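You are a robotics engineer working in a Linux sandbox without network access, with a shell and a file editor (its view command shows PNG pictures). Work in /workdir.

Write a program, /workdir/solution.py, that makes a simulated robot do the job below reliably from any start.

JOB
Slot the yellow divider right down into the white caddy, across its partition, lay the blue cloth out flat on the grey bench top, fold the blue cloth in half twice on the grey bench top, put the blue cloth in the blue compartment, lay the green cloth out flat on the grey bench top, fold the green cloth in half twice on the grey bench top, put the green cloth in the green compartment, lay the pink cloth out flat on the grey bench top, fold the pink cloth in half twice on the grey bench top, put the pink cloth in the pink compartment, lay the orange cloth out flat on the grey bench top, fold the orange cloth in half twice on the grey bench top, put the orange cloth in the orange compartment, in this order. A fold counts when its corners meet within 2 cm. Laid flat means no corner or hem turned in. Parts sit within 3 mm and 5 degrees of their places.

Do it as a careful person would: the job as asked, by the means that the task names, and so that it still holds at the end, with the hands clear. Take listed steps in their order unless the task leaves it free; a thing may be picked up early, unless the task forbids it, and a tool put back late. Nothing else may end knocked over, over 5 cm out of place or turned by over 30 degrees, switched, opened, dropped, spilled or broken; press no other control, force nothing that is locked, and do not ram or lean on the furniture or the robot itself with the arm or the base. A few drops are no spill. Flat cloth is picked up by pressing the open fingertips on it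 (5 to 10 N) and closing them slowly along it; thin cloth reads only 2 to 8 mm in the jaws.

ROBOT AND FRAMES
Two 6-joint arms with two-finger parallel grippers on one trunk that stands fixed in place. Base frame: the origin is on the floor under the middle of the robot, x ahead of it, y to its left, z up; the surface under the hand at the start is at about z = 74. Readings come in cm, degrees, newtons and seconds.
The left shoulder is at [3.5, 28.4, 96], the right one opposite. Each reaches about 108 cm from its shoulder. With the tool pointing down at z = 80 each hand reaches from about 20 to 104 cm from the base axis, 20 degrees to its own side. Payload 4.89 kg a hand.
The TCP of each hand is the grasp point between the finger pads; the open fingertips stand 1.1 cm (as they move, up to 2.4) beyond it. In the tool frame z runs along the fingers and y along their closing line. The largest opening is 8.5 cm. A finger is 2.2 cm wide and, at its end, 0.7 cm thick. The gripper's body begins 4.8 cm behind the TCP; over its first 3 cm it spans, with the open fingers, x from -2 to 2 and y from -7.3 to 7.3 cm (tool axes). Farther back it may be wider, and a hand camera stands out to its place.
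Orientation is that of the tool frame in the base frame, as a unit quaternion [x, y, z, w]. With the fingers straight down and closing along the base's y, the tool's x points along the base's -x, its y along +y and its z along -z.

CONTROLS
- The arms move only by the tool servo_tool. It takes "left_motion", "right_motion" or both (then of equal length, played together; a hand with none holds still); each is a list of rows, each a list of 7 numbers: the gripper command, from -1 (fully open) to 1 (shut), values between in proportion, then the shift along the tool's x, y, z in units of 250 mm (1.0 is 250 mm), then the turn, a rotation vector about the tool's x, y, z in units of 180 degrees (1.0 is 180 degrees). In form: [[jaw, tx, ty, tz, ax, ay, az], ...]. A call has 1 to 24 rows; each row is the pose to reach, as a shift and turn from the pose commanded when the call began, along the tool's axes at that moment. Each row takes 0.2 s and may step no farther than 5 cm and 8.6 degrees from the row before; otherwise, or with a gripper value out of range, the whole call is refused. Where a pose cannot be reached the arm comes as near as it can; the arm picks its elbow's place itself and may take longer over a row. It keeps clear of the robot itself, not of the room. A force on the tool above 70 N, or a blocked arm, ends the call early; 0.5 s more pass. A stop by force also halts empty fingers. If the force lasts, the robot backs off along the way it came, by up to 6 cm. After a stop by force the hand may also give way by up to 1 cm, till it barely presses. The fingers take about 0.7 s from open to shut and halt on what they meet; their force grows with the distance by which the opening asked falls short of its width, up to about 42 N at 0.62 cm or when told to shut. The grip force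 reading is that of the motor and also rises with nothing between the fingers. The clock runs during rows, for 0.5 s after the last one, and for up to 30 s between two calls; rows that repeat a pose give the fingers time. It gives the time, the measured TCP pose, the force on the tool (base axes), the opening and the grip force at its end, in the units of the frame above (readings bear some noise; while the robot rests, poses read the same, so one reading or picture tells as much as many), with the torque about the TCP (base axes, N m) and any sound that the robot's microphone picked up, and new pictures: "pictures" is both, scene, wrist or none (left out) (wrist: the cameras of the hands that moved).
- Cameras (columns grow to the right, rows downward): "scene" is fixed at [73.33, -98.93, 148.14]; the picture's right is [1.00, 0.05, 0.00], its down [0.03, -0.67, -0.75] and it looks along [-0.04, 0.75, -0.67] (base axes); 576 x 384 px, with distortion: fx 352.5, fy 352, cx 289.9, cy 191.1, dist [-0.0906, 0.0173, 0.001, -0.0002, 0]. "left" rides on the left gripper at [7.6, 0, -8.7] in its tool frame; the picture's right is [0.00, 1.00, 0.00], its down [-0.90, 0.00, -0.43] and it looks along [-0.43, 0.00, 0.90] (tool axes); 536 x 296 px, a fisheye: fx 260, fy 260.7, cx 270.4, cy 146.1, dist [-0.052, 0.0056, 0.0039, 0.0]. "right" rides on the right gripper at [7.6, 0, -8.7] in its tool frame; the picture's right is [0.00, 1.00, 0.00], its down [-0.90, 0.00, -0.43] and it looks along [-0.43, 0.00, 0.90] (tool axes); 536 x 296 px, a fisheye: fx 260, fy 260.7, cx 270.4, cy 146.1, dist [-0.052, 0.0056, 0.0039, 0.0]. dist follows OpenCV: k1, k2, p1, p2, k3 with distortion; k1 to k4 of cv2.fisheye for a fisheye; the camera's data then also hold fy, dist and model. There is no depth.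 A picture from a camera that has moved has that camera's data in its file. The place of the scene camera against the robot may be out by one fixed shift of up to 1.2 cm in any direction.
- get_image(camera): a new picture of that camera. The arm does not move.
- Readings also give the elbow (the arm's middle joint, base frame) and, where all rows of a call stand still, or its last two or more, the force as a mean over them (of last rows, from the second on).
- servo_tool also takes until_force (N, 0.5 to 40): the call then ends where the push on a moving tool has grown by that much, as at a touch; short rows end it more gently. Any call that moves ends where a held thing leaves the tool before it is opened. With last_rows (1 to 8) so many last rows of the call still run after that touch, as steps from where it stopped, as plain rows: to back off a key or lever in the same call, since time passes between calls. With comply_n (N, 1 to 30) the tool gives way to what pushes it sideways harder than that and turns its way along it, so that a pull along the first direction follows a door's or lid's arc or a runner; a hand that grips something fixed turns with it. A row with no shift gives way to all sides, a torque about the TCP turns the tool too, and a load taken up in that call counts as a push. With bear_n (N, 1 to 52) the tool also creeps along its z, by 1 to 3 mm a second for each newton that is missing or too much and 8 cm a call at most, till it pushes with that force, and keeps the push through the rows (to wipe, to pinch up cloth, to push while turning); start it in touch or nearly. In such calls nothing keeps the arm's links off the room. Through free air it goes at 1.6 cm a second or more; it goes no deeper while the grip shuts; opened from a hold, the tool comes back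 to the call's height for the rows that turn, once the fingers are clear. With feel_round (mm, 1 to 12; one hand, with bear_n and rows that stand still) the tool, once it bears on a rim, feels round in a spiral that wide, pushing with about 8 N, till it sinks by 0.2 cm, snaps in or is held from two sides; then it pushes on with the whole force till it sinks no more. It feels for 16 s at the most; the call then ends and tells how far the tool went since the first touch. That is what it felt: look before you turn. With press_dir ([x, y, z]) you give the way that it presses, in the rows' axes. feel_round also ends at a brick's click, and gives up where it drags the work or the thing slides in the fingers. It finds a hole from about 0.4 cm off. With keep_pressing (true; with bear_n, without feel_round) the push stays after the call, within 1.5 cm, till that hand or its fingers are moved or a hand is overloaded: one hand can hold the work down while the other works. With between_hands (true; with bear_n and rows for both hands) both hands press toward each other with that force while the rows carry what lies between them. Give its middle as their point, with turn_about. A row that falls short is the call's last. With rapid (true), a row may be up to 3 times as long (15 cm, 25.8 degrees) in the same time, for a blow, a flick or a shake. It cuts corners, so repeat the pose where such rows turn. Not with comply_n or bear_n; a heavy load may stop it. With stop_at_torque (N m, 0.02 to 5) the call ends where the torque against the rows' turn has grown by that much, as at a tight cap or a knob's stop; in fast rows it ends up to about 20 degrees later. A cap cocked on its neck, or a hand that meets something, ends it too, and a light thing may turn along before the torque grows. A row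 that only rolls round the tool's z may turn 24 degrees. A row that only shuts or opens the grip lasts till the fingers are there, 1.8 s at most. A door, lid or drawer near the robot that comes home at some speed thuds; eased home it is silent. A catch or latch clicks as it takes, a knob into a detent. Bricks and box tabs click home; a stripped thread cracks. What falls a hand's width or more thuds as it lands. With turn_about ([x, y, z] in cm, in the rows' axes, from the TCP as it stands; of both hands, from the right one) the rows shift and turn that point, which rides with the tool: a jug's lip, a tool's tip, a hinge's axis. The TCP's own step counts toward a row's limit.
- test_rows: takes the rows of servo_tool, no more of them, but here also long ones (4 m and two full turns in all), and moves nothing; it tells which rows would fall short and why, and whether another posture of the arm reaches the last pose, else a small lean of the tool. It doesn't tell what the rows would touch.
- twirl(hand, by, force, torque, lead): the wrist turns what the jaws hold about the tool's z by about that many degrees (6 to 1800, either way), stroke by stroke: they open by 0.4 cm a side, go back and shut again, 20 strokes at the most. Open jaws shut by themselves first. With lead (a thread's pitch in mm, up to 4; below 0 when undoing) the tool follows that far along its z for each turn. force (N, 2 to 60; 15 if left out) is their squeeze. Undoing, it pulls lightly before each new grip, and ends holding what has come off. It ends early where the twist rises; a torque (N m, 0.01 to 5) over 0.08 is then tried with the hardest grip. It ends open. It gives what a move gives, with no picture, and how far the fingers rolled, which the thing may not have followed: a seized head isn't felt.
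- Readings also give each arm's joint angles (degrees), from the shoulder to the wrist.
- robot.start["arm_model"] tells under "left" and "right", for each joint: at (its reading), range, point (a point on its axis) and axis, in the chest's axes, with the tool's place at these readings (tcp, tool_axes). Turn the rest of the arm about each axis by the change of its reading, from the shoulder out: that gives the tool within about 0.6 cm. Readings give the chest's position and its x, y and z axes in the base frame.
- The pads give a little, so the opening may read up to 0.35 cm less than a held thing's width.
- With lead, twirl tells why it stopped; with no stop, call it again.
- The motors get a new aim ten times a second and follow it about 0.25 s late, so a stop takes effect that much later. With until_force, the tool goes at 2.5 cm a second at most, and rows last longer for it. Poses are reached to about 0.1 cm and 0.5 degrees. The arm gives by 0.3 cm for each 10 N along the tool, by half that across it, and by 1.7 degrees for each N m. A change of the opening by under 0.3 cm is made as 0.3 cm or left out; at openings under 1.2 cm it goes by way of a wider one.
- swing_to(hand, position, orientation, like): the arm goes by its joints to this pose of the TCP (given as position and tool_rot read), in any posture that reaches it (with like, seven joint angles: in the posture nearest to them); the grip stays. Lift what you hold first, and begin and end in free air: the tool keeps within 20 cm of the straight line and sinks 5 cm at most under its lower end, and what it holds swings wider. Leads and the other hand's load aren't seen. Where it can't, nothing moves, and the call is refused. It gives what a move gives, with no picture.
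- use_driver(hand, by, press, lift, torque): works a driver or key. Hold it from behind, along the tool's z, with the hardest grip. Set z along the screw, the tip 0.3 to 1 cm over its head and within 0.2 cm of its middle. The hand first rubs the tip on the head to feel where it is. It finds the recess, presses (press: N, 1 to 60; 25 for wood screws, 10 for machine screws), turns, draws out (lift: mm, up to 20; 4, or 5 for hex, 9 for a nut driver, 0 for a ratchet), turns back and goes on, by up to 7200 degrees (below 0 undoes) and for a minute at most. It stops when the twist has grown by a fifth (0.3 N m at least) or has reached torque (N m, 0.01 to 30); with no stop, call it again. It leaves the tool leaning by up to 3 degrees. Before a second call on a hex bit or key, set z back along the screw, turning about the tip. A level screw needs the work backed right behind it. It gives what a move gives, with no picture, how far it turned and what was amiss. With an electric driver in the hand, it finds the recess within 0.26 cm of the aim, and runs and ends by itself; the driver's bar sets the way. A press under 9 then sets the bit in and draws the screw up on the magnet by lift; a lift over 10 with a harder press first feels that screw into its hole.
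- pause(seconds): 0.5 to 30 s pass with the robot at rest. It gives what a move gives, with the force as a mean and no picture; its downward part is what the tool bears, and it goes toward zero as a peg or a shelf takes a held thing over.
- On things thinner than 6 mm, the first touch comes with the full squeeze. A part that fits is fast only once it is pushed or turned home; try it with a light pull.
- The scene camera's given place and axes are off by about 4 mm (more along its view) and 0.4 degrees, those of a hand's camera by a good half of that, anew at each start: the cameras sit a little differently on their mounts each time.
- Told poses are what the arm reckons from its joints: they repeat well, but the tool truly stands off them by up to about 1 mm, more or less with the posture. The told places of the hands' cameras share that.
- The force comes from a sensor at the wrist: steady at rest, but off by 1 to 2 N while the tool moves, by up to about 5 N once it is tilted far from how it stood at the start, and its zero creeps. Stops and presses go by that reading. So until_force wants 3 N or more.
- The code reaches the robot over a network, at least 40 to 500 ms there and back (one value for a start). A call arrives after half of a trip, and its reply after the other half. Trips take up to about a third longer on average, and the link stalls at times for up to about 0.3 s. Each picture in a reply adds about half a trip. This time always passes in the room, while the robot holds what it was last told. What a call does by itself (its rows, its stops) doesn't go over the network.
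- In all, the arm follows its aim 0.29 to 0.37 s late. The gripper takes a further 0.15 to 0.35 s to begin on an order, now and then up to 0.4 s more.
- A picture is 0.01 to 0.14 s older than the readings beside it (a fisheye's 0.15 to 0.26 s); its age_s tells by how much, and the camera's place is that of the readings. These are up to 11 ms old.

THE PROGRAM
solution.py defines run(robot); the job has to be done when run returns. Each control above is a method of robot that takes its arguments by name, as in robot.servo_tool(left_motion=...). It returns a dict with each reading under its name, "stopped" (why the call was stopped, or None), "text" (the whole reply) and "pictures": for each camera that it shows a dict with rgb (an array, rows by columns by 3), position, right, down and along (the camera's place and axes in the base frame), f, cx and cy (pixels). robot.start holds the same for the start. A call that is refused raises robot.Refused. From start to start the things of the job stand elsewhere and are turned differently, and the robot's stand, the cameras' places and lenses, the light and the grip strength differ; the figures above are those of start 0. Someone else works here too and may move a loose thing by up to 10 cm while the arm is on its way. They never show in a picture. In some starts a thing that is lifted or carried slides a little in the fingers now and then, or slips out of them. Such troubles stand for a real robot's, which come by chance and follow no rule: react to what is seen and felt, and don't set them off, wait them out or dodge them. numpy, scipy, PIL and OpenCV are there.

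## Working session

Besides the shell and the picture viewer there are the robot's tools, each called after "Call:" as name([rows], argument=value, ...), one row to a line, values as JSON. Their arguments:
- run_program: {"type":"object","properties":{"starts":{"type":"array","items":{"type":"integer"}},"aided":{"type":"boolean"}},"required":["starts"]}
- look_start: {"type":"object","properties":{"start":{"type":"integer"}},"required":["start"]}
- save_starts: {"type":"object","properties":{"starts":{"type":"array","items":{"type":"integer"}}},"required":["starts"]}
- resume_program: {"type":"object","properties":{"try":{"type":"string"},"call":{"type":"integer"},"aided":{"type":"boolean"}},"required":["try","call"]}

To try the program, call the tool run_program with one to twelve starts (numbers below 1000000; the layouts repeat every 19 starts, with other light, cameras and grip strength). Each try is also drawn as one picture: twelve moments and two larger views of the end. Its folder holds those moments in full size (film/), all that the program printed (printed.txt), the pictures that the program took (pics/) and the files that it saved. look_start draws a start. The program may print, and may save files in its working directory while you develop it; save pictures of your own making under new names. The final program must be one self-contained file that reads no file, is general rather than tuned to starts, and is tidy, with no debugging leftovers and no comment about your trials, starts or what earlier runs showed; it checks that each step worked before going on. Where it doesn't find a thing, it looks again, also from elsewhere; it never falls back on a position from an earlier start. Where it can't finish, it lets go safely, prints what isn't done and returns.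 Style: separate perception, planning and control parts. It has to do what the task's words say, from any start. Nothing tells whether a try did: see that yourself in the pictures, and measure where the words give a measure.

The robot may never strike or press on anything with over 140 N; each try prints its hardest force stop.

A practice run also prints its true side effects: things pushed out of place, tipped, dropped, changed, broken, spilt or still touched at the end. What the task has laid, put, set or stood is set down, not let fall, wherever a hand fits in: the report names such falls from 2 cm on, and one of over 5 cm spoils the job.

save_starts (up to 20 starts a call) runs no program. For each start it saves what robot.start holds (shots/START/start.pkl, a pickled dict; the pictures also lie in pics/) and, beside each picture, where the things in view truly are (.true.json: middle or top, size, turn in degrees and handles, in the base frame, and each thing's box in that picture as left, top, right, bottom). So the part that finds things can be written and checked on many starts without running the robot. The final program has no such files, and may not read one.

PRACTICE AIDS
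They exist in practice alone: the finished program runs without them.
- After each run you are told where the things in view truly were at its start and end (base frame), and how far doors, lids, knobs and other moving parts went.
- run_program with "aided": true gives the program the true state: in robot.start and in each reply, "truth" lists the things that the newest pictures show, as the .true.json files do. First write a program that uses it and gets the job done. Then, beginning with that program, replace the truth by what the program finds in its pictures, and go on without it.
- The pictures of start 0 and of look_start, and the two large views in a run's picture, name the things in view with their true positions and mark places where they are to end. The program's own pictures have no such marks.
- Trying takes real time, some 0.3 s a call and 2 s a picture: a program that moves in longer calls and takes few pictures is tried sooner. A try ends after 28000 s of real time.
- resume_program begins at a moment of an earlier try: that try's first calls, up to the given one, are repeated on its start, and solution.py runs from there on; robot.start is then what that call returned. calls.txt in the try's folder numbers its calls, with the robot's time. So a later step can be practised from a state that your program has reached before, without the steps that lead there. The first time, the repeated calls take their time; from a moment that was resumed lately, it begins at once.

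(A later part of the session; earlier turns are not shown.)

```bash
cd /workdir && ls && wc -l src/*.py && cat build.sh && cat src/p0_head.py
```

```text
__pycache__
build.sh
col.py
d1.py
ed.py
film.py
hang.py
lg.sh
lib.py
lk.sh
ml.sh
mock.py
mont.py
old
peek.py
pics
pl.py
pl2.py
pv.py
res.sh
rp.py
rr.sh
runs
sheet.py
shots
solution.py
src
start0
t1.py
t10.py
t11.py
t12.py
t13.py
t14.py
t15.py
t16.py
t17.py
t18.py
t19.py
t2.py
t20.py
t21.py
t22.py
t23.py
t3.py
t4.py
t5.py
t6.py
t7.py
t8.py
t9.py
tv.py
v
ws.py
z.py
zj.py
zz.py
    84 src/base0.py
     1 src/cap.py
    39 src/dev.py
    57 src/dev2.py
     8 src/dev3.py
   119 src/e.py
    20 src/e1.py
    14 src/e10.py
    13 src/e11.py
    12 src/e12.py
    24 src/e13.py
    48 src/e14.py
    68 src/e15.py
    59 src/e16.py
    90 src/e17.py
    93 src/e18.py
    63 src/e19.py
    30 src/e2.py
    83 src/e20.py
    93 src/e21.py
    64 src/e22.py
    48 src/e23.py
    66 src/e24.py
    60 src/e25.py
    53 src/e26.py
    43 src/e27.py
    43 src/e28.py
    48 src/e29.py
    25 src/e3.py
    22 src/e30.py
    79 src/e31.py
    57 src/e32.py
    33 src/e4.py
    39 src/e5.py
    77 src/e6.py
    27 src/e7.py
    36 src/e8.py
    37 src/e9.py
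    82 src/ex.py
    25 src/geo.py
    92 src/p0_head.py
   302 src/p1_percep.py
   268 src/p2_cloth.py
   180 src/p3_plan.py
   488 src/p4_clothplan.py
   124 src/p5_control.py
   232 src/p6_hands.py
   272 src/p7_job.py
    54 src/x31.py
    32 src/x32.py
  4026 total
#!/bin/bash
cd /workdir
if [ -n "$1" ]; then cat src/p[0-9]*.py src/dev.py src/dev2.py src/dev3.py src/$1 > solution.py; else cat src/p[0-9]*.py > solution.py; fi
cat src/p[0-9]*.py > lib.py
python3 -m py_compile solution.py
"""Slots the divider into the caddy, then lays out, folds and puts away four cloths.

Parts: geometry, perception, planning, control and the job itself. Units: cm, degrees, newtons.
"""
import contextlib
import itertools
from dataclasses import dataclass, replace
from functools import cached_property

import cv2
import numpy as np
from scipy import ndimage
from scipy.optimize import least_squares
from scipy.spatial.transform import Rotation

HANDS = ("left", "right")
SIDE = {"left": 1.0, "right": -1.0}
OTHER = {"left": "right", "right": "left"}
CLOTHS = ("blue", "green", "pink", "orange")

NOMINAL_BENCH_Z = 74.0
FULL_OPENING = 8.5
LEAST_OPENING = 1.4  # the fingers reach narrower openings only by a slow detour
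FINGERTIP = 2.4  # how far the shut fingertips stand beyond the TCP

# The caddy in its own frame, whose x runs along the divider's slot.
CADDY_SIDE, CADDY_HEIGHT, CADDY_FLOOR = 34.0, 4.0, 0.45
LABEL_SIDE = 13.0
LABELS = {"blue": (-8.4, 8.4), "green": (-8.4, -8.4), "pink": (8.4, 8.4), "orange": (8.4, -8.4)}
DIVIDER_SIZE = np.array([33.0, 0.4, 5.2])
STAND_SIZE = (22.0, 5.0)
CLOTH_SIDE = 25.5


class Trouble(Exception):
    """A step did not go as planned."""


# ======================================================================================
# Geometry
# ======================================================================================

def turn(axis, degrees):
    return Rotation.from_euler(axis, degrees, degrees=True).as_matrix()


def norm(v):
    return np.linalg.norm(v, axis=-1)


def unit(v):
    v = np.asarray(v, float)
    return v / (norm(v)[..., None] + 1e-12)


def heading(v):
    return float(np.degrees(np.arctan2(v[1], v[0])))


def direction(degrees):
    return np.array([np.cos(np.radians(degrees)), np.sin(np.radians(degrees))])


def leftward(v):
    return np.stack([-v[..., 1], v[..., 0]], -1)


def cross(a, b):
    return a[..., 0] * b[..., 1] - a[..., 1] * b[..., 0]


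def wrap(angle, period=360.0, about=0.0):
    return (angle - about + period / 2) % period - period / 2 + about


def at_height(xy, z):
    xy = np.asarray(xy, float)[..., :2]
    return np.concatenate([xy, np.full(xy.shape[:-1] + (1,), z)], -1)


def rectangle(centre, yaw, length, width):
    """The corners of a rectangle, anticlockwise."""
    u = direction(yaw)
    signs = np.array([[1, 1], [-1, 1], [-1, -1], [1, -1]]) / 2
    return np.asarray(centre)[:2] + (signs * [length, width]) @ np.array([u, leftward(u)])


def along_sides(polygon, count):
    """So many evenly spaced points on each side of a polygon."""
    return np.vstack(np.linspace(polygon, np.roll(polygon, -1, 0), count, endpoint=False))
```

```bash
cd /workdir && cat src/p4_clothplan.py
```

```text
# ---- handling the divider --------------------------------------------------------------

DIVIDER_GRIP = np.array([-1.9, 0.0, 2.3])  # beside the middle, so that the fingers clear the partition


def divider_grip(divider, opening=0.0):
    return Pose(divider.to_base(DIVIDER_GRIP), divider.yaw, -divider.dip, opening)


def divider_seat(caddy):
    return Placed(caddy.to_base([0, 0, DIVIDER_SIZE[2] / 2]), wrap(caddy.yaw, 180))


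def slotting(seat):
    """The hand's poses that work the divider in, weaving so that it finds its way: first the far end into its slot,
    then the near end, then the notch over the partition."""
    rim = CADDY_HEIGHT - CADDY_FLOOR
    along, across, about_end = np.array([[1, 0, 0, 0, 0], [0, 1, 0, 0, 0], [0, 0.5, 0, -np.degrees(1 / DIVIDER_SIZE[0]), 0]])

    def weave(first, last, way, swings):
        return [(x, 0, z, 0, dip) + swing * way for (x, z, dip), swing in zip(np.linspace(first, last, len(swings)), swings)]

    points = [(-0.3, 0, rim + 1.8, 0, 3.5),
              *weave((-0.3, rim + 1.05, 3.5), (-0.3, rim + 0.4, 3.5), across, [0.25, -0.25] * 3),
              *weave((-0.15, rim + 0.2, 3.5), (0.5, rim - 0.8, 3.5), across, [0.25, -0.25] * 3 + [0.17, -0.12, 0.07, 0]),
              *weave((0.5, rim - 0.8, 3), (0.65, rim - 0.8, -0.3), about_end, 0.6 * np.sin(np.linspace(0, 4 * np.pi, 33))),
              *weave((0.3, rim / 2 + 0.15, 0), (0.3, rim / 2 - 0.6, 0), along, [0.3, -0.3] * 3 + [0]), (0.3, 0, -0.4, 0, 0)]
    return [divider_grip(Placed(seat.to_base(point[:3]), seat.yaw + point[3], point[4])) for point in points]


# ---- handling cloth --------------------------------------------------------------------

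IN_JAWS = 1.7  # how much of a pinched cloth is drawn up between the fingers
HEM = 2.3  # how far from its edge a cloth is pinched
OVERHANG = 2.1  # how far a folded cloth is slid out over the bench's edge, so that a finger gets under it
RELEASE = 2.4  # the opening that lets go of a folded cloth
OFF_EDGE = 1.55  # how far from the edge the middle of a finger passes along it


@dataclass(frozen=True)
class Track:
    """A straight way over a surface for one hand, or for two side by side."""
    origin: np.ndarray
    way: np.ndarray
    yaws: dict
    sense: float = 0.0  # 1 where the left hand keeps to the left of the way, -1 where the right one does
    span: float = 0.0
    splay: float = 0.0  # how far two hands lean away from each other

    def at(self, along, height, tilt=0.0, opening=0.0):
        """The hands' poses at a point of the track; with a positive tilt the wrists go ahead."""
        poses = {}
        for hand, yaw in self.yaws.items():
            outward = self.sense * SIDE[hand] * leftward(self.way)
            xy = self.origin[:2] + along * self.way + outward * self.span / 2
            poses[hand] = touching(xy, self.origin[2] + height, yaw, opening, tilt * self.way + self.splay * outward)
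        return poses

    def moved(self, middle, by, ahead):
        """The track turned by an angle, with its origin so far ahead of a place."""
        way = direction(heading(self.way) + by)
        return replace(self, origin=middle + ahead * at_height(way, 0), way=way,
                       yaws={hand: yaw + by for hand, yaw in self.yaws.items()})

    def spanning(self, span):
        return replace(self, span=span, splay=float(np.clip(2 * (19 - span), 0, 16)))


def abreast(tracks, along, height, tilt, opening=0.0):
    """The poses of hands that each follow a track of their own."""
    return {hand: pose for track in tracks for hand, pose in track.at(along, height, tilt, opening).items()}


class Plan:
    def landmarks(self, reach):
        """The stages by which to judge whether the arms can carry the plan out."""
        raise NotImplementedError

    def suits(self, reach):
        return reach.allows(*self.landmarks(reach))


@dataclass(frozen=True)
class Laying(Plan):
    """How a cloth is taken up, hung from the hands and laid down along a track, up to the track's origin."""
    grips: dict
    track: Track
    free: float  # how far the cloth hangs below the fingertips
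    drag: float  # how far its end is drawn over the surface
    tilt: float
    height: float = 0.3

    def hanging(self, clearance=2.5):
        return self.track.at(-self.free - self.drag - 2, self.free + clearance)

    def ascent(self, reach):
        lifts = [{hand: pose.raised(share * (self.free + 1.5)).but(opening=0.0) for hand, pose in self.grips.items()}
                 for share in (1, 0.75, 0.5, 0.25)]
        return [next(filter(reach.allows, lifts), lifts[-1]), self.hanging()]

    def descent(self):
        at, free = self.track.at, self.free
        return [at(-free - self.drag, free), at(-free - self.drag / 2, free - 1.5), at(-free, free - 3),
                at(-1.5, 3, self.tilt), at(0, self.height, self.tilt)]

    def retreat(self, opening):
        return self.track.at(0.3 + self.tilt / 12, self.height + 3.6 - self.tilt / 16, self.tilt, opening)

    def landmarks(self, reach):
        return [self.grips, *self.ascent(reach), self.descent()[-1], self.retreat(2.4)]

    def suits(self, reach):
        stages = [reach.with_rests(stage) for stage in self.landmarks(reach)]
        return reach.allows(*stages) and reach.passes(*stages[1:3])


@dataclass(frozen=True)
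class Stroking(Plan):
    """How the hands go along tracks while they press on a cloth."""
    tracks: list
    course: list  # row by row: how far along, the tilt and the opening

    def at(self, height, along, tilt, opening):
        return abreast(self.tracks, along, height, tilt, opening)

    def approach(self):
        along, tilt, opening = self.course[0]
        return [self.at(0.2 + above, along - 0.6 * above, tilt, opening) for above in (1.5, 0.5, 0)]

    def push(self):
        return [self.at(0.2, *row) for row in (self.course[0], *self.course, self.course[-1])]

    def landmarks(self, reach):
        return [self.at(7, *self.course[0]), self.at(0, *self.course[0]), self.at(0, *self.course[-1])]


@dataclass(frozen=True)
class Sliding(Plan):
    """How a hand presses its open fingertips on a folded cloth, turns it and slides it over the bench."""
    hand: str
    first: Pose
    last: Pose

    def approach(self):
        return [{self.hand: self.first.raised(above)} for above in (1.5, 0.5, 0)]

    def push(self):
        turned = self.last.but(position=(self.first.position + self.last.position) / 2)
        shares = np.linspace(0, 1, 3 + int(norm(self.last.xy - turned.xy) / 1.3))
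        return [{self.hand: a.toward(b, share)} for a, b in ((self.first, turned), (turned, self.last)) for share in shares]

    def landmarks(self, reach):
        return [{self.hand: pose} for pose in (self.first.raised(7), self.first, self.last, self.last.raised(7))]


@dataclass(frozen=True)
class Clamping(Plan):
    """How the hands reach under the corners that overhang the bench's edge, and clamp all layers there.

    Each hand's track begins where its fingertips are to hold the cloth, and leads out of the cloth.
    """
    tracks: list
    tilt: float

    def approach(self):
        return {hand: pose.but(position=pose.position - 6 * pose.axes[:, 2]) for hand, pose in self.entry().items()}

    def entry(self):
        return self.closing()[0]

    def closing(self):
        """The lower fingers rise under the drooping cloth and swing out with it, so that it doesn't buckle."""
        stages = []
        for share, swing in ((1, 0), (0.85, 0), (0.7, 0.35), (0.55, 0.6), (0.4, 0.6), (0.24, 0.3), (0.24, 0), (0, 0), (0, 0)):
            poses = abreast(self.tracks, -1.3 * share, -0.3 - 3.9 * share, self.tilt, self.OPENING * share)
            stages.append({hand: pose.at(pose.xy - [SWING * swing, 0]) for hand, pose in poses.items()})
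        return stages

    def landmarks(self, reach):
        return [self.approach(), self.entry(), *self.ascent(), *self.descent(), self.retreat()]

    def suits(self, reach):
        return reach.allows(*self.descent(), self.retreat())


SWING = 1


@dataclass(frozen=True)
class Flipping(Clamping):
    """Turns one end of a doubled cloth over, on a slack arc, onto the other end."""
    goals: list  # the hands' tracks at the other end

    OPENING = 6.2

    def on_arc(self, share, height, spin, along=0.0, opening=0.0):
        poses = {}
        for track, goal in zip(self.tracks, self.goals):
            (hand,), radius = track.yaws, norm(goal.origin - track.origin) / 2
            first, last = (way.at(along - 0.6 * height, height * radius, tilt, opening)[hand]
                           for way, tilt in ((track, self.tilt), (goal, 52)))
            poses[hand] = first.toward(last, share).spun(SIDE[hand] * spin)
        return poses

    def ascent(self):
        return [self.on_arc(*point) for point in ((0.05, 0.25, 22), (0.14, 0.5, 45), (0.4, 0.88, 75), (0.5, 1.0, 95))]

    def descent(self):
        return [self.on_arc(*point) for point in ((0.72, 0.7, 120), (0.9, 0.35, 140), (1, 0.12, 150))]

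    def retreat(self):
        return self.on_arc(1, 0.15, 150, 4, RELEASE)


@dataclass(frozen=True)
class Stowing(Clamping):
    """Hangs a folded cloth from its four own corners, carries it over the caddy's walls and lays it down."""
    goal: Track  # leads from the middle of the compartment toward the corner that the clamp ends in

    OPENING = 7.2
    FREE = 15.0  # how far the cloth hangs below the fingertips

    def ascent(self):
        clear = self.FREE + DIVIDER_SIZE[2] + 2.5
        return [abreast(self.tracks, -2, 5, 45), abreast(self.tracks, -7, 13, 25), abreast(self.tracks, -7, clear, 25),
                self.goal.at(-6, clear, 25)]

    def descent(self):
        return [self.goal.at(*point) for point in ((-7.2, self.FREE + 0.3, 25), (-5.4, self.FREE - 1.9, 25),
                                                   (-1.2, self.FREE - 4.8, 30), (4.2, 4.2, 38), (4.7, 2.2, 38))]

    def retreat(self):
        return self.goal.at(8.3, 5.8, 38, RELEASE)


def in_order(options):
    return [plan for _, plan in sorted(options, key=lambda option: option[0])]


def work_spot(room, reach):
    """The place with the most room for the flat cloth where both hands can work on it."""
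    xy, cell = room.bench.xy, room.bench.CELL
    steps = np.arange(-20, 20.1, cell)
    margin = np.maximum(abs(steps)[:, None], abs(steps)) - CLOTH_SIDE / 2
    crowding = cv2.filter2D(room.hindrance, -1, np.float32(np.exp(-np.maximum(margin - 1, 0) / 2)))
    cost = crowding * cell ** 2 + 0.04 * norm(xy - [55, 0]) ** 2
    near = norm(xy - [55, 0]) < 30
    for spot in at_height(xy[near][np.argsort(cost[near])[::5]], reach.bench_z):
        track = Track(spot, direction(0), {"left": -90, "right": 90}, 1, 20)
        if reach.allows(track.at(CLOTH_SIDE / 2 + 6, CLOTH_SIDE)):
            return spot
    raise Trouble("there is no room on the bench")


def place_aside(spot, room):
    """A free place behind the work spot."""
    return min((spot + [23, shift, 0] for shift in range(-15, 26, 5)),
               key=lambda place: room.crowding(rectangle(place, 0, 22, 22)))


def bite(corner, forward, z):
    """Where to pinch beside a corner so as to hold one of its sides level, the way that side runs, and the way in."""
    side = corner.ahead if forward else corner.behind
    inward = leftward(side) if forward else -leftward(side)
    other = corner.behind if forward else corner.ahead
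    narrowing = np.clip(HEM * (other @ side) / max(other @ inward, 0.3), -0.5, 2.0)
    return at_height(corner.tip + (2.8 + narrowing) * side + HEM * inward, z), side, inward


def two_hand_spreads(bites, spot, reach, room):
    """The ways to spread a cloth by the hem between two bites, the easiest first."""
    free = CLOTH_SIDE - HEM - IN_JAWS
    options = []
    for sense, flips, lean in itertools.product((1, -1), ((0, 0), (0, 1), (1, 0)), (0, 10, 18)):
        held = dict(zip(HANDS, bites[::sense]))
        chord = held["right"][0] - held["left"][0]
        swing = wrap(heading(chord) + 90)
        yaws = {hand: SIDE[hand] * (180 * flip - 90) for hand, flip in zip(HANDS, flips)}
        track = Track(spot, np.array([sense, 0.0]), yaws, sense).spanning(np.clip(norm(chord) - 1.5, 9, 19))
        grips = {}
        for hand, (place, side, _) in held.items():
            yaw = yaws[hand] + swing + wrap(heading(side) - heading(SIDE[hand] * chord))
            grips[hand] = touching(place, place[2], yaw, 3.6, -lean * direction(yaw) * (direction(yaw) @ side))
        if abs(swing) < 125 and reach.allows(grips):
            cost = abs(swing) + 60 * sum(flips) + 2 * lean + 15 * sense - 8 * min(reach.gap(grips), 5)
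            options += [(cost - 3 * tilt - 8 * drag + 10 * shift,
                         Laying(grips, track.moved(spot + [shift, 0, 0], 0, free - CLOTH_SIDE / 2), free, drag, tilt))
                        for tilt, drag, shift in itertools.product((40, 25, 10), (7, 4), (0, 3))]
    return in_order(options)


def one_hand_spreads(bites, spot, reach, room):
    """The ways to hang a cloth from one of some bites and lay it down again, the easiest first."""
    half = CLOTH_SIDE / np.sqrt(2)
    free = 2 * half - HEM - IN_JAWS - 1
    beds = [(spot + [0, shift, 0], bearing) for bearing in (-115, -90, -65, 65, 90, 115) for shift in (-5, 0, 5, 10)]
    costs = [room.crowding(rectangle(middle, bearing, 2 * half + 12, 20)) + norm(middle - spot) + abs(abs(bearing) - 90) / 6
             for middle, bearing in beds]
    options = []
    for hand, (place, side, inward), lean, facing in itertools.product(HANDS, bites, (0, 15, -15), (1, -1)):
        yaw = wrap(heading(facing * side), about=reach.bearing(hand, place))
        grips = {hand: touching(place, place[2], yaw, 3.6, lean * direction(yaw))}
        if reach.allows(grips, {hand: grips[hand].raised(7)}):
            for cost, (middle, bearing) in zip(costs, beds):
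                by = wrap(yaw + bearing - heading(inward), about=reach.bearing(hand, middle)) - yaw
                track = Track(middle, inward, {hand: yaw}).moved(middle, by, free - half)
                options.append((cost + abs(by) / 15 + abs(lean), Laying(grips, track, free, 4, 30)))
    return in_order(options)


def pair_promise(cloth, first, second, laid):
    """How likely two corners, anticlockwise in this order, are the two ends of a hem that isn't turned in."""
    chord = second.tip - first.tip
    run = (second.place - first.place) % cloth.perimeter
    bends = [abs(wrap(heading(way) - heading(chord))) for way in (first.ahead, -second.behind)]
    doubt = ((max(norm(chord) - CLOTH_SIDE - 0.5, 0) / 1.5) ** 2 + (max(run - CLOTH_SIDE - 1, 0) / 7) ** 2
             + (max(CLOTH_SIDE - 3 - run, 0) / 3.5) ** 2 + (max(max(bends) - 45, 0) / 30) ** 2)
    if cloth.opened > 0.72:
        doubt += 2 * np.clip(CLOTH_SIDE - 0.8 - norm(chord), 0, 2) + 2 * (1 - cross(unit(chord), laid))
    return np.sqrt(first.promise * second.promise) * (np.exp(-doubt / 2) + 0.02) * (13 < norm(chord) < 33)


def spreads(cloth, spot, reach, room, shunned, laid, most_hands):
    """The ways to open a cloth out, the most promising first.

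    They keep off the shunned places. 'laid' is the way that the cloth was last laid down, or zero.
    """
    hull = cv2.convexHull(np.float32(cloth.outline))[:, 0]
    corners, lifted = [], laid.any()
    for corner in cloth.corners():
        promise = corner.promise + (0.15 if lifted else 0.02) * corner.pointed * (depth_inside(hull, corner.tip) < 1)
        promise *= 0.2 ** sum(norm(corner.tip - place) < 5 for place in shunned)
        corners.append(replace(corner, promise=promise / (1 + room.crowding(rectangle(corner.tip, 0, 5, 5)) / 4)))
    choices = [(-corner.promise * (0.03 if lifted else 0.2) * min(norm(corner.tip - cloth.middle) / 14, 1.2),
                (one_hand_spreads, corner, corner)) for corner in corners]
    if most_hands == 2:
        choices += [(-pair_promise(cloth, *pair, laid), (two_hand_spreads, *pair))
                    for pair in itertools.permutations(corners, 2)]
    for planner, first, second in in_order(choice for choice in choices if choice[0] < 0):
        bites = bite(first, True, reach.bench_z), bite(second, False, reach.bench_z)
        if all(room.fingers_fit(place) for place, _, _ in bites):
            plans = (plan for plan in planner(bites, spot, reach, room) if plan.suits(reach))
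            yield from itertools.compress(plans, (rank in (0, 1, 3, 6, 10, 15) for rank in range(16)))


def hems_to_stroke(cloth, laid, stroked):
    """The near and the far hem, as far as they are worth stroking out; the one that was held last comes first."""
    options = []
    for hem in cloth.hems():
        times = sum(hem.outward @ way > 0.7 for way in stroked)
        need = max(hem.nicks + hem.short * (1 if hem.outward @ laid > 0 else 0.7))
        if abs(hem.outward[0]) > 0.7 and times < 2 and len(stroked) < 3 and (need > 0.6 or not stroked):
            options.append((0.5 * times - need if stroked else -hem.outward @ laid, hem))
    return in_order(options)


def strokings(hem, z):
    """The ways to stroke out both ends of a hem: one finger of each hand holds the cloth, the other pushes on.

    Where a corner is missing, the stroke turns toward it.
    """
    course = [(0.6 * (opening - 1.5), -3.5, opening) for opening in np.linspace(1.5, FULL_OPENING, 10)]
    for share in (1, 0):
        tracks = []
        for hand, k in zip(HANDS, np.argsort(-hem.ends[:, 1])):
            inward = unit(hem.ends[1 - k] - hem.ends[k])
            fan = share * np.clip((hem.nicks[k] - 0.4) / (hem.short[k] + 0.5), 0, 0.8)
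            way = unit(hem.outward - fan * inward)
            back = np.clip(hem.short[k] + 2 * hem.nicks[k] + 1 + fan, 4.6 + fan, 9)
            origin = hem.ends[k] + 2.1 * (1 - fan) * inward - back * way
            tracks.append(Track(at_height(origin, z), way, {hand: wrap(heading(way) + 90, 180, -90 * SIDE[hand])}))
        yield Stroking(tracks, course)


def sliding_back(cloth, spot, room):
    """The way to draw a nearly flat cloth back to the work spot if it has crept up to the bench's edge, or None."""
    near, *_, far = sorted(cloth.hems(), key=lambda hem: hem.outward[0])
    distance = CLOTH_SIDE / 2 - (far.ends.mean(0) - spot[:2]) @ far.outward
    if distance < 2 or not room.is_hard(np.vstack([near.ends, near.ends[::-1] + 2.5 * near.outward])):
        return None
    yaws = {hand: heading(far.outward) - 90 * SIDE[hand] for hand in HANDS}
    track = Track(at_height(far.ends.mean(0) - 4 * far.outward, spot[2]), far.outward, yaws, 1, CLOTH_SIDE - 5)
    return Stroking([track], [(along, 0, 0) for along in np.linspace(0, distance + 1, 12)])


def midlines(frame, z, inset):
    """The tracks that put both hands on a midline of a frame, with their cameras outward."""
    middles = (frame + np.roll(frame, -1, 0)) / 2 - frame.mean(0)
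    for to_left, sense in itertools.product(middles, (1, -1)):
        swing = wrap(heading(to_left) - 90)
        if abs(swing) < 100:
            yield Track(at_height(frame.mean(0), z), -sense * leftward(unit(to_left)),
                        {hand: swing - 90 * SIDE[hand] for hand in HANDS}, sense, 2 * (norm(to_left) - inset)), swing


def first_folds(cloth, spot, room, laid):
    """The ways to lift the flat cloth by its midline and lay it down doubled.

    The half that ends up underneath loses length in the bend, so the pinch lies a little behind the midline.
    """
    free = CLOTH_SIDE / 2 - IN_JAWS
    options = []
    for shift in itertools.product((0, -2.5, 2.5), (0, -5, 5)):
        middle = spot + [*shift, 0]
        bed = rectangle(middle, 0, CLOTH_SIDE / 2 + 4, CLOTH_SIDE + 4)
        for line, swing in midlines(cloth.frame, spot[2], 1.9):
            track = line.moved(middle, -swing, free + 0.7 - CLOTH_SIDE / 4)
            run_up = rectangle(middle[:2] - 2 * track.way, 0, 22, CLOTH_SIDE + 2)
            cost = 1.25 * abs(swing) + 60 * (line.way @ laid) + norm(shift) + room.crowding(run_up) + 3 * room.crowding(bed)
            options += [(cost - 2 * tilt, Laying(line.at(-0.3, 0, 0, 3.4), track, free, 8, tilt, 1.6))
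                        for tilt in (35, 20, 5)]
    return in_order(options)


def lie_of(frame, z):
    """The middle of a frame's first side, facing the opposite side."""
    return Placed(at_height(frame[:2].mean(0), z), heading(frame[2:].mean(0) - frame[:2].mean(0)))


def berths(frame, edge, room, wings):
    """The places, the roomiest first, at which a frame's first side overhangs the bench's edge.

    The hands need 'wings' of room to either side of its far end.
    """
    corners = lie_of(frame, 0).to_own(at_height(frame, 0))
    options = []
    for along in np.arange(-10, 20.1, 2.5):
        berth = edge.to_base(corners + [-OVERHANG, along, 0])[:, :2]
        crowding = room.crowding(berth) + room.crowding(rectangle(berth[2:].mean(0), edge.yaw, 8, 2 * wings))
        options.append((crowding + abs(along), berth))
    return in_order(options)


def unbent(frame, berth):
    """The frame of a cloth that lies about a berth, with its corners in that order and its overhang straightened."""
    frame = min((np.roll(frame, k, 0) for k in range(4)), key=lambda rolled: norm(rolled - berth).sum())
    return np.vstack([frame[:1:-1] + unit(frame[:2] - frame[:1:-1]) * norm(berth[:2] - berth[:1:-1])[:, None], frame[2:]])


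def slidings(frame, berth, reach, leading):
    """The ways to slide a folded cloth to a berth. The fingers stand along a long cloth, and across a square one."""
    lie, goal = lie_of(frame, reach.bench_z), lie_of(berth, reach.bench_z)
    is_long = norm(frame[2] - frame[1]) > 0.75 * CLOTH_SIDE
    inward, yaw, opening, thickness = (CLOTH_SIDE / 2, 90, 8.0, 0.4) if is_long else (OVERHANG + 4.5, 0, 6.0, 0.7)
    options = []
    for hand, half, laps in itertools.product(HANDS, (0, 180), (0, -1, 1)):
        by = wrap(goal.yaw - lie.yaw) + 360 * laps
        midway = wrap(lie.yaw + yaw + half + by / 2, about=reach.bearing(hand, lie.position))
        first, last = (touching(place.to_base([inward, 0, 0]), reach.bench_z + thickness, midway + share * by, opening)
                       for place, share in ((lie, -0.5), (goal, 0.5)))
        options.append((2 * abs(by) + abs(midway) + 100 * (hand != leading), Sliding(hand, first, last)))
    return in_order(options)


def clamp_track(hand, place, way, z):
    """The track of a hand that lies on its side, with its camera toward the robot; a splay leans it over the bench."""
    return Track(at_height(place, z), way, {hand: wrap(heading(way) - 90 * SIDE[hand])}, -1)


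def second_folds(frame, edge):
    """The ways to turn the overhanging end of a doubled cloth over onto the other one."""
    tracks, goals = [], []
    for hand, near, far in zip(HANDS, frame[:2], frame[:1:-1]):
        ahead = unit(far - near)
        outward = SIDE[hand] * leftward(ahead)
        margin = -edge.to_own(at_height(near, 0))[0] - OFF_EDGE
        tracks.append(clamp_track(hand, near + margin * ahead - HEM * outward, unit(outward - ahead / 9), edge.position[2]))
        goals.append(clamp_track(hand, far - margin * ahead - (HEM + 0.2) * outward, unit(outward + ahead / 9), edge.position[2]))
    return [Flipping([replace(track, splay=splay) for track in tracks], tilt, goals)
            for tilt, splay in ((60, 0), (50, 0), (48, 10), (48, 20))]


def stowings(frame, edge, hand, caddy, colour, reach):
    """The ways to take a folded cloth by the overhanging corner on a hand's side and lay it in its compartment.

    That corner ends by the caddy's outer wall, which is lower than the divider.
    """
    label = np.array(LABELS[colour])
    middle = caddy.to_base([*label, 0])
    k = HANDS.index(hand)
    depth = -edge.to_own(at_height(frame[k], 0))[0] - 1.3
    place = frame[k] + depth * unit(frame[3 - k] - frame[k]) + 2.6 * unit(frame[1 - k] - frame[k])
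    for slant, tilt, end in itertools.product((55, 65), (56, 46), (-1, 1)):
        track = clamp_track(hand, place, -direction(edge.yaw - SIDE[hand] * slant), edge.position[2])
        yaw = wrap(caddy.yaw + heading([end, np.sign(label[1])]) - 90 * SIDE[hand], about=reach.bearing(hand, middle))
        yield Stowing([track], tilt, track.moved(middle, yaw - track.yaws[hand], 0))
```

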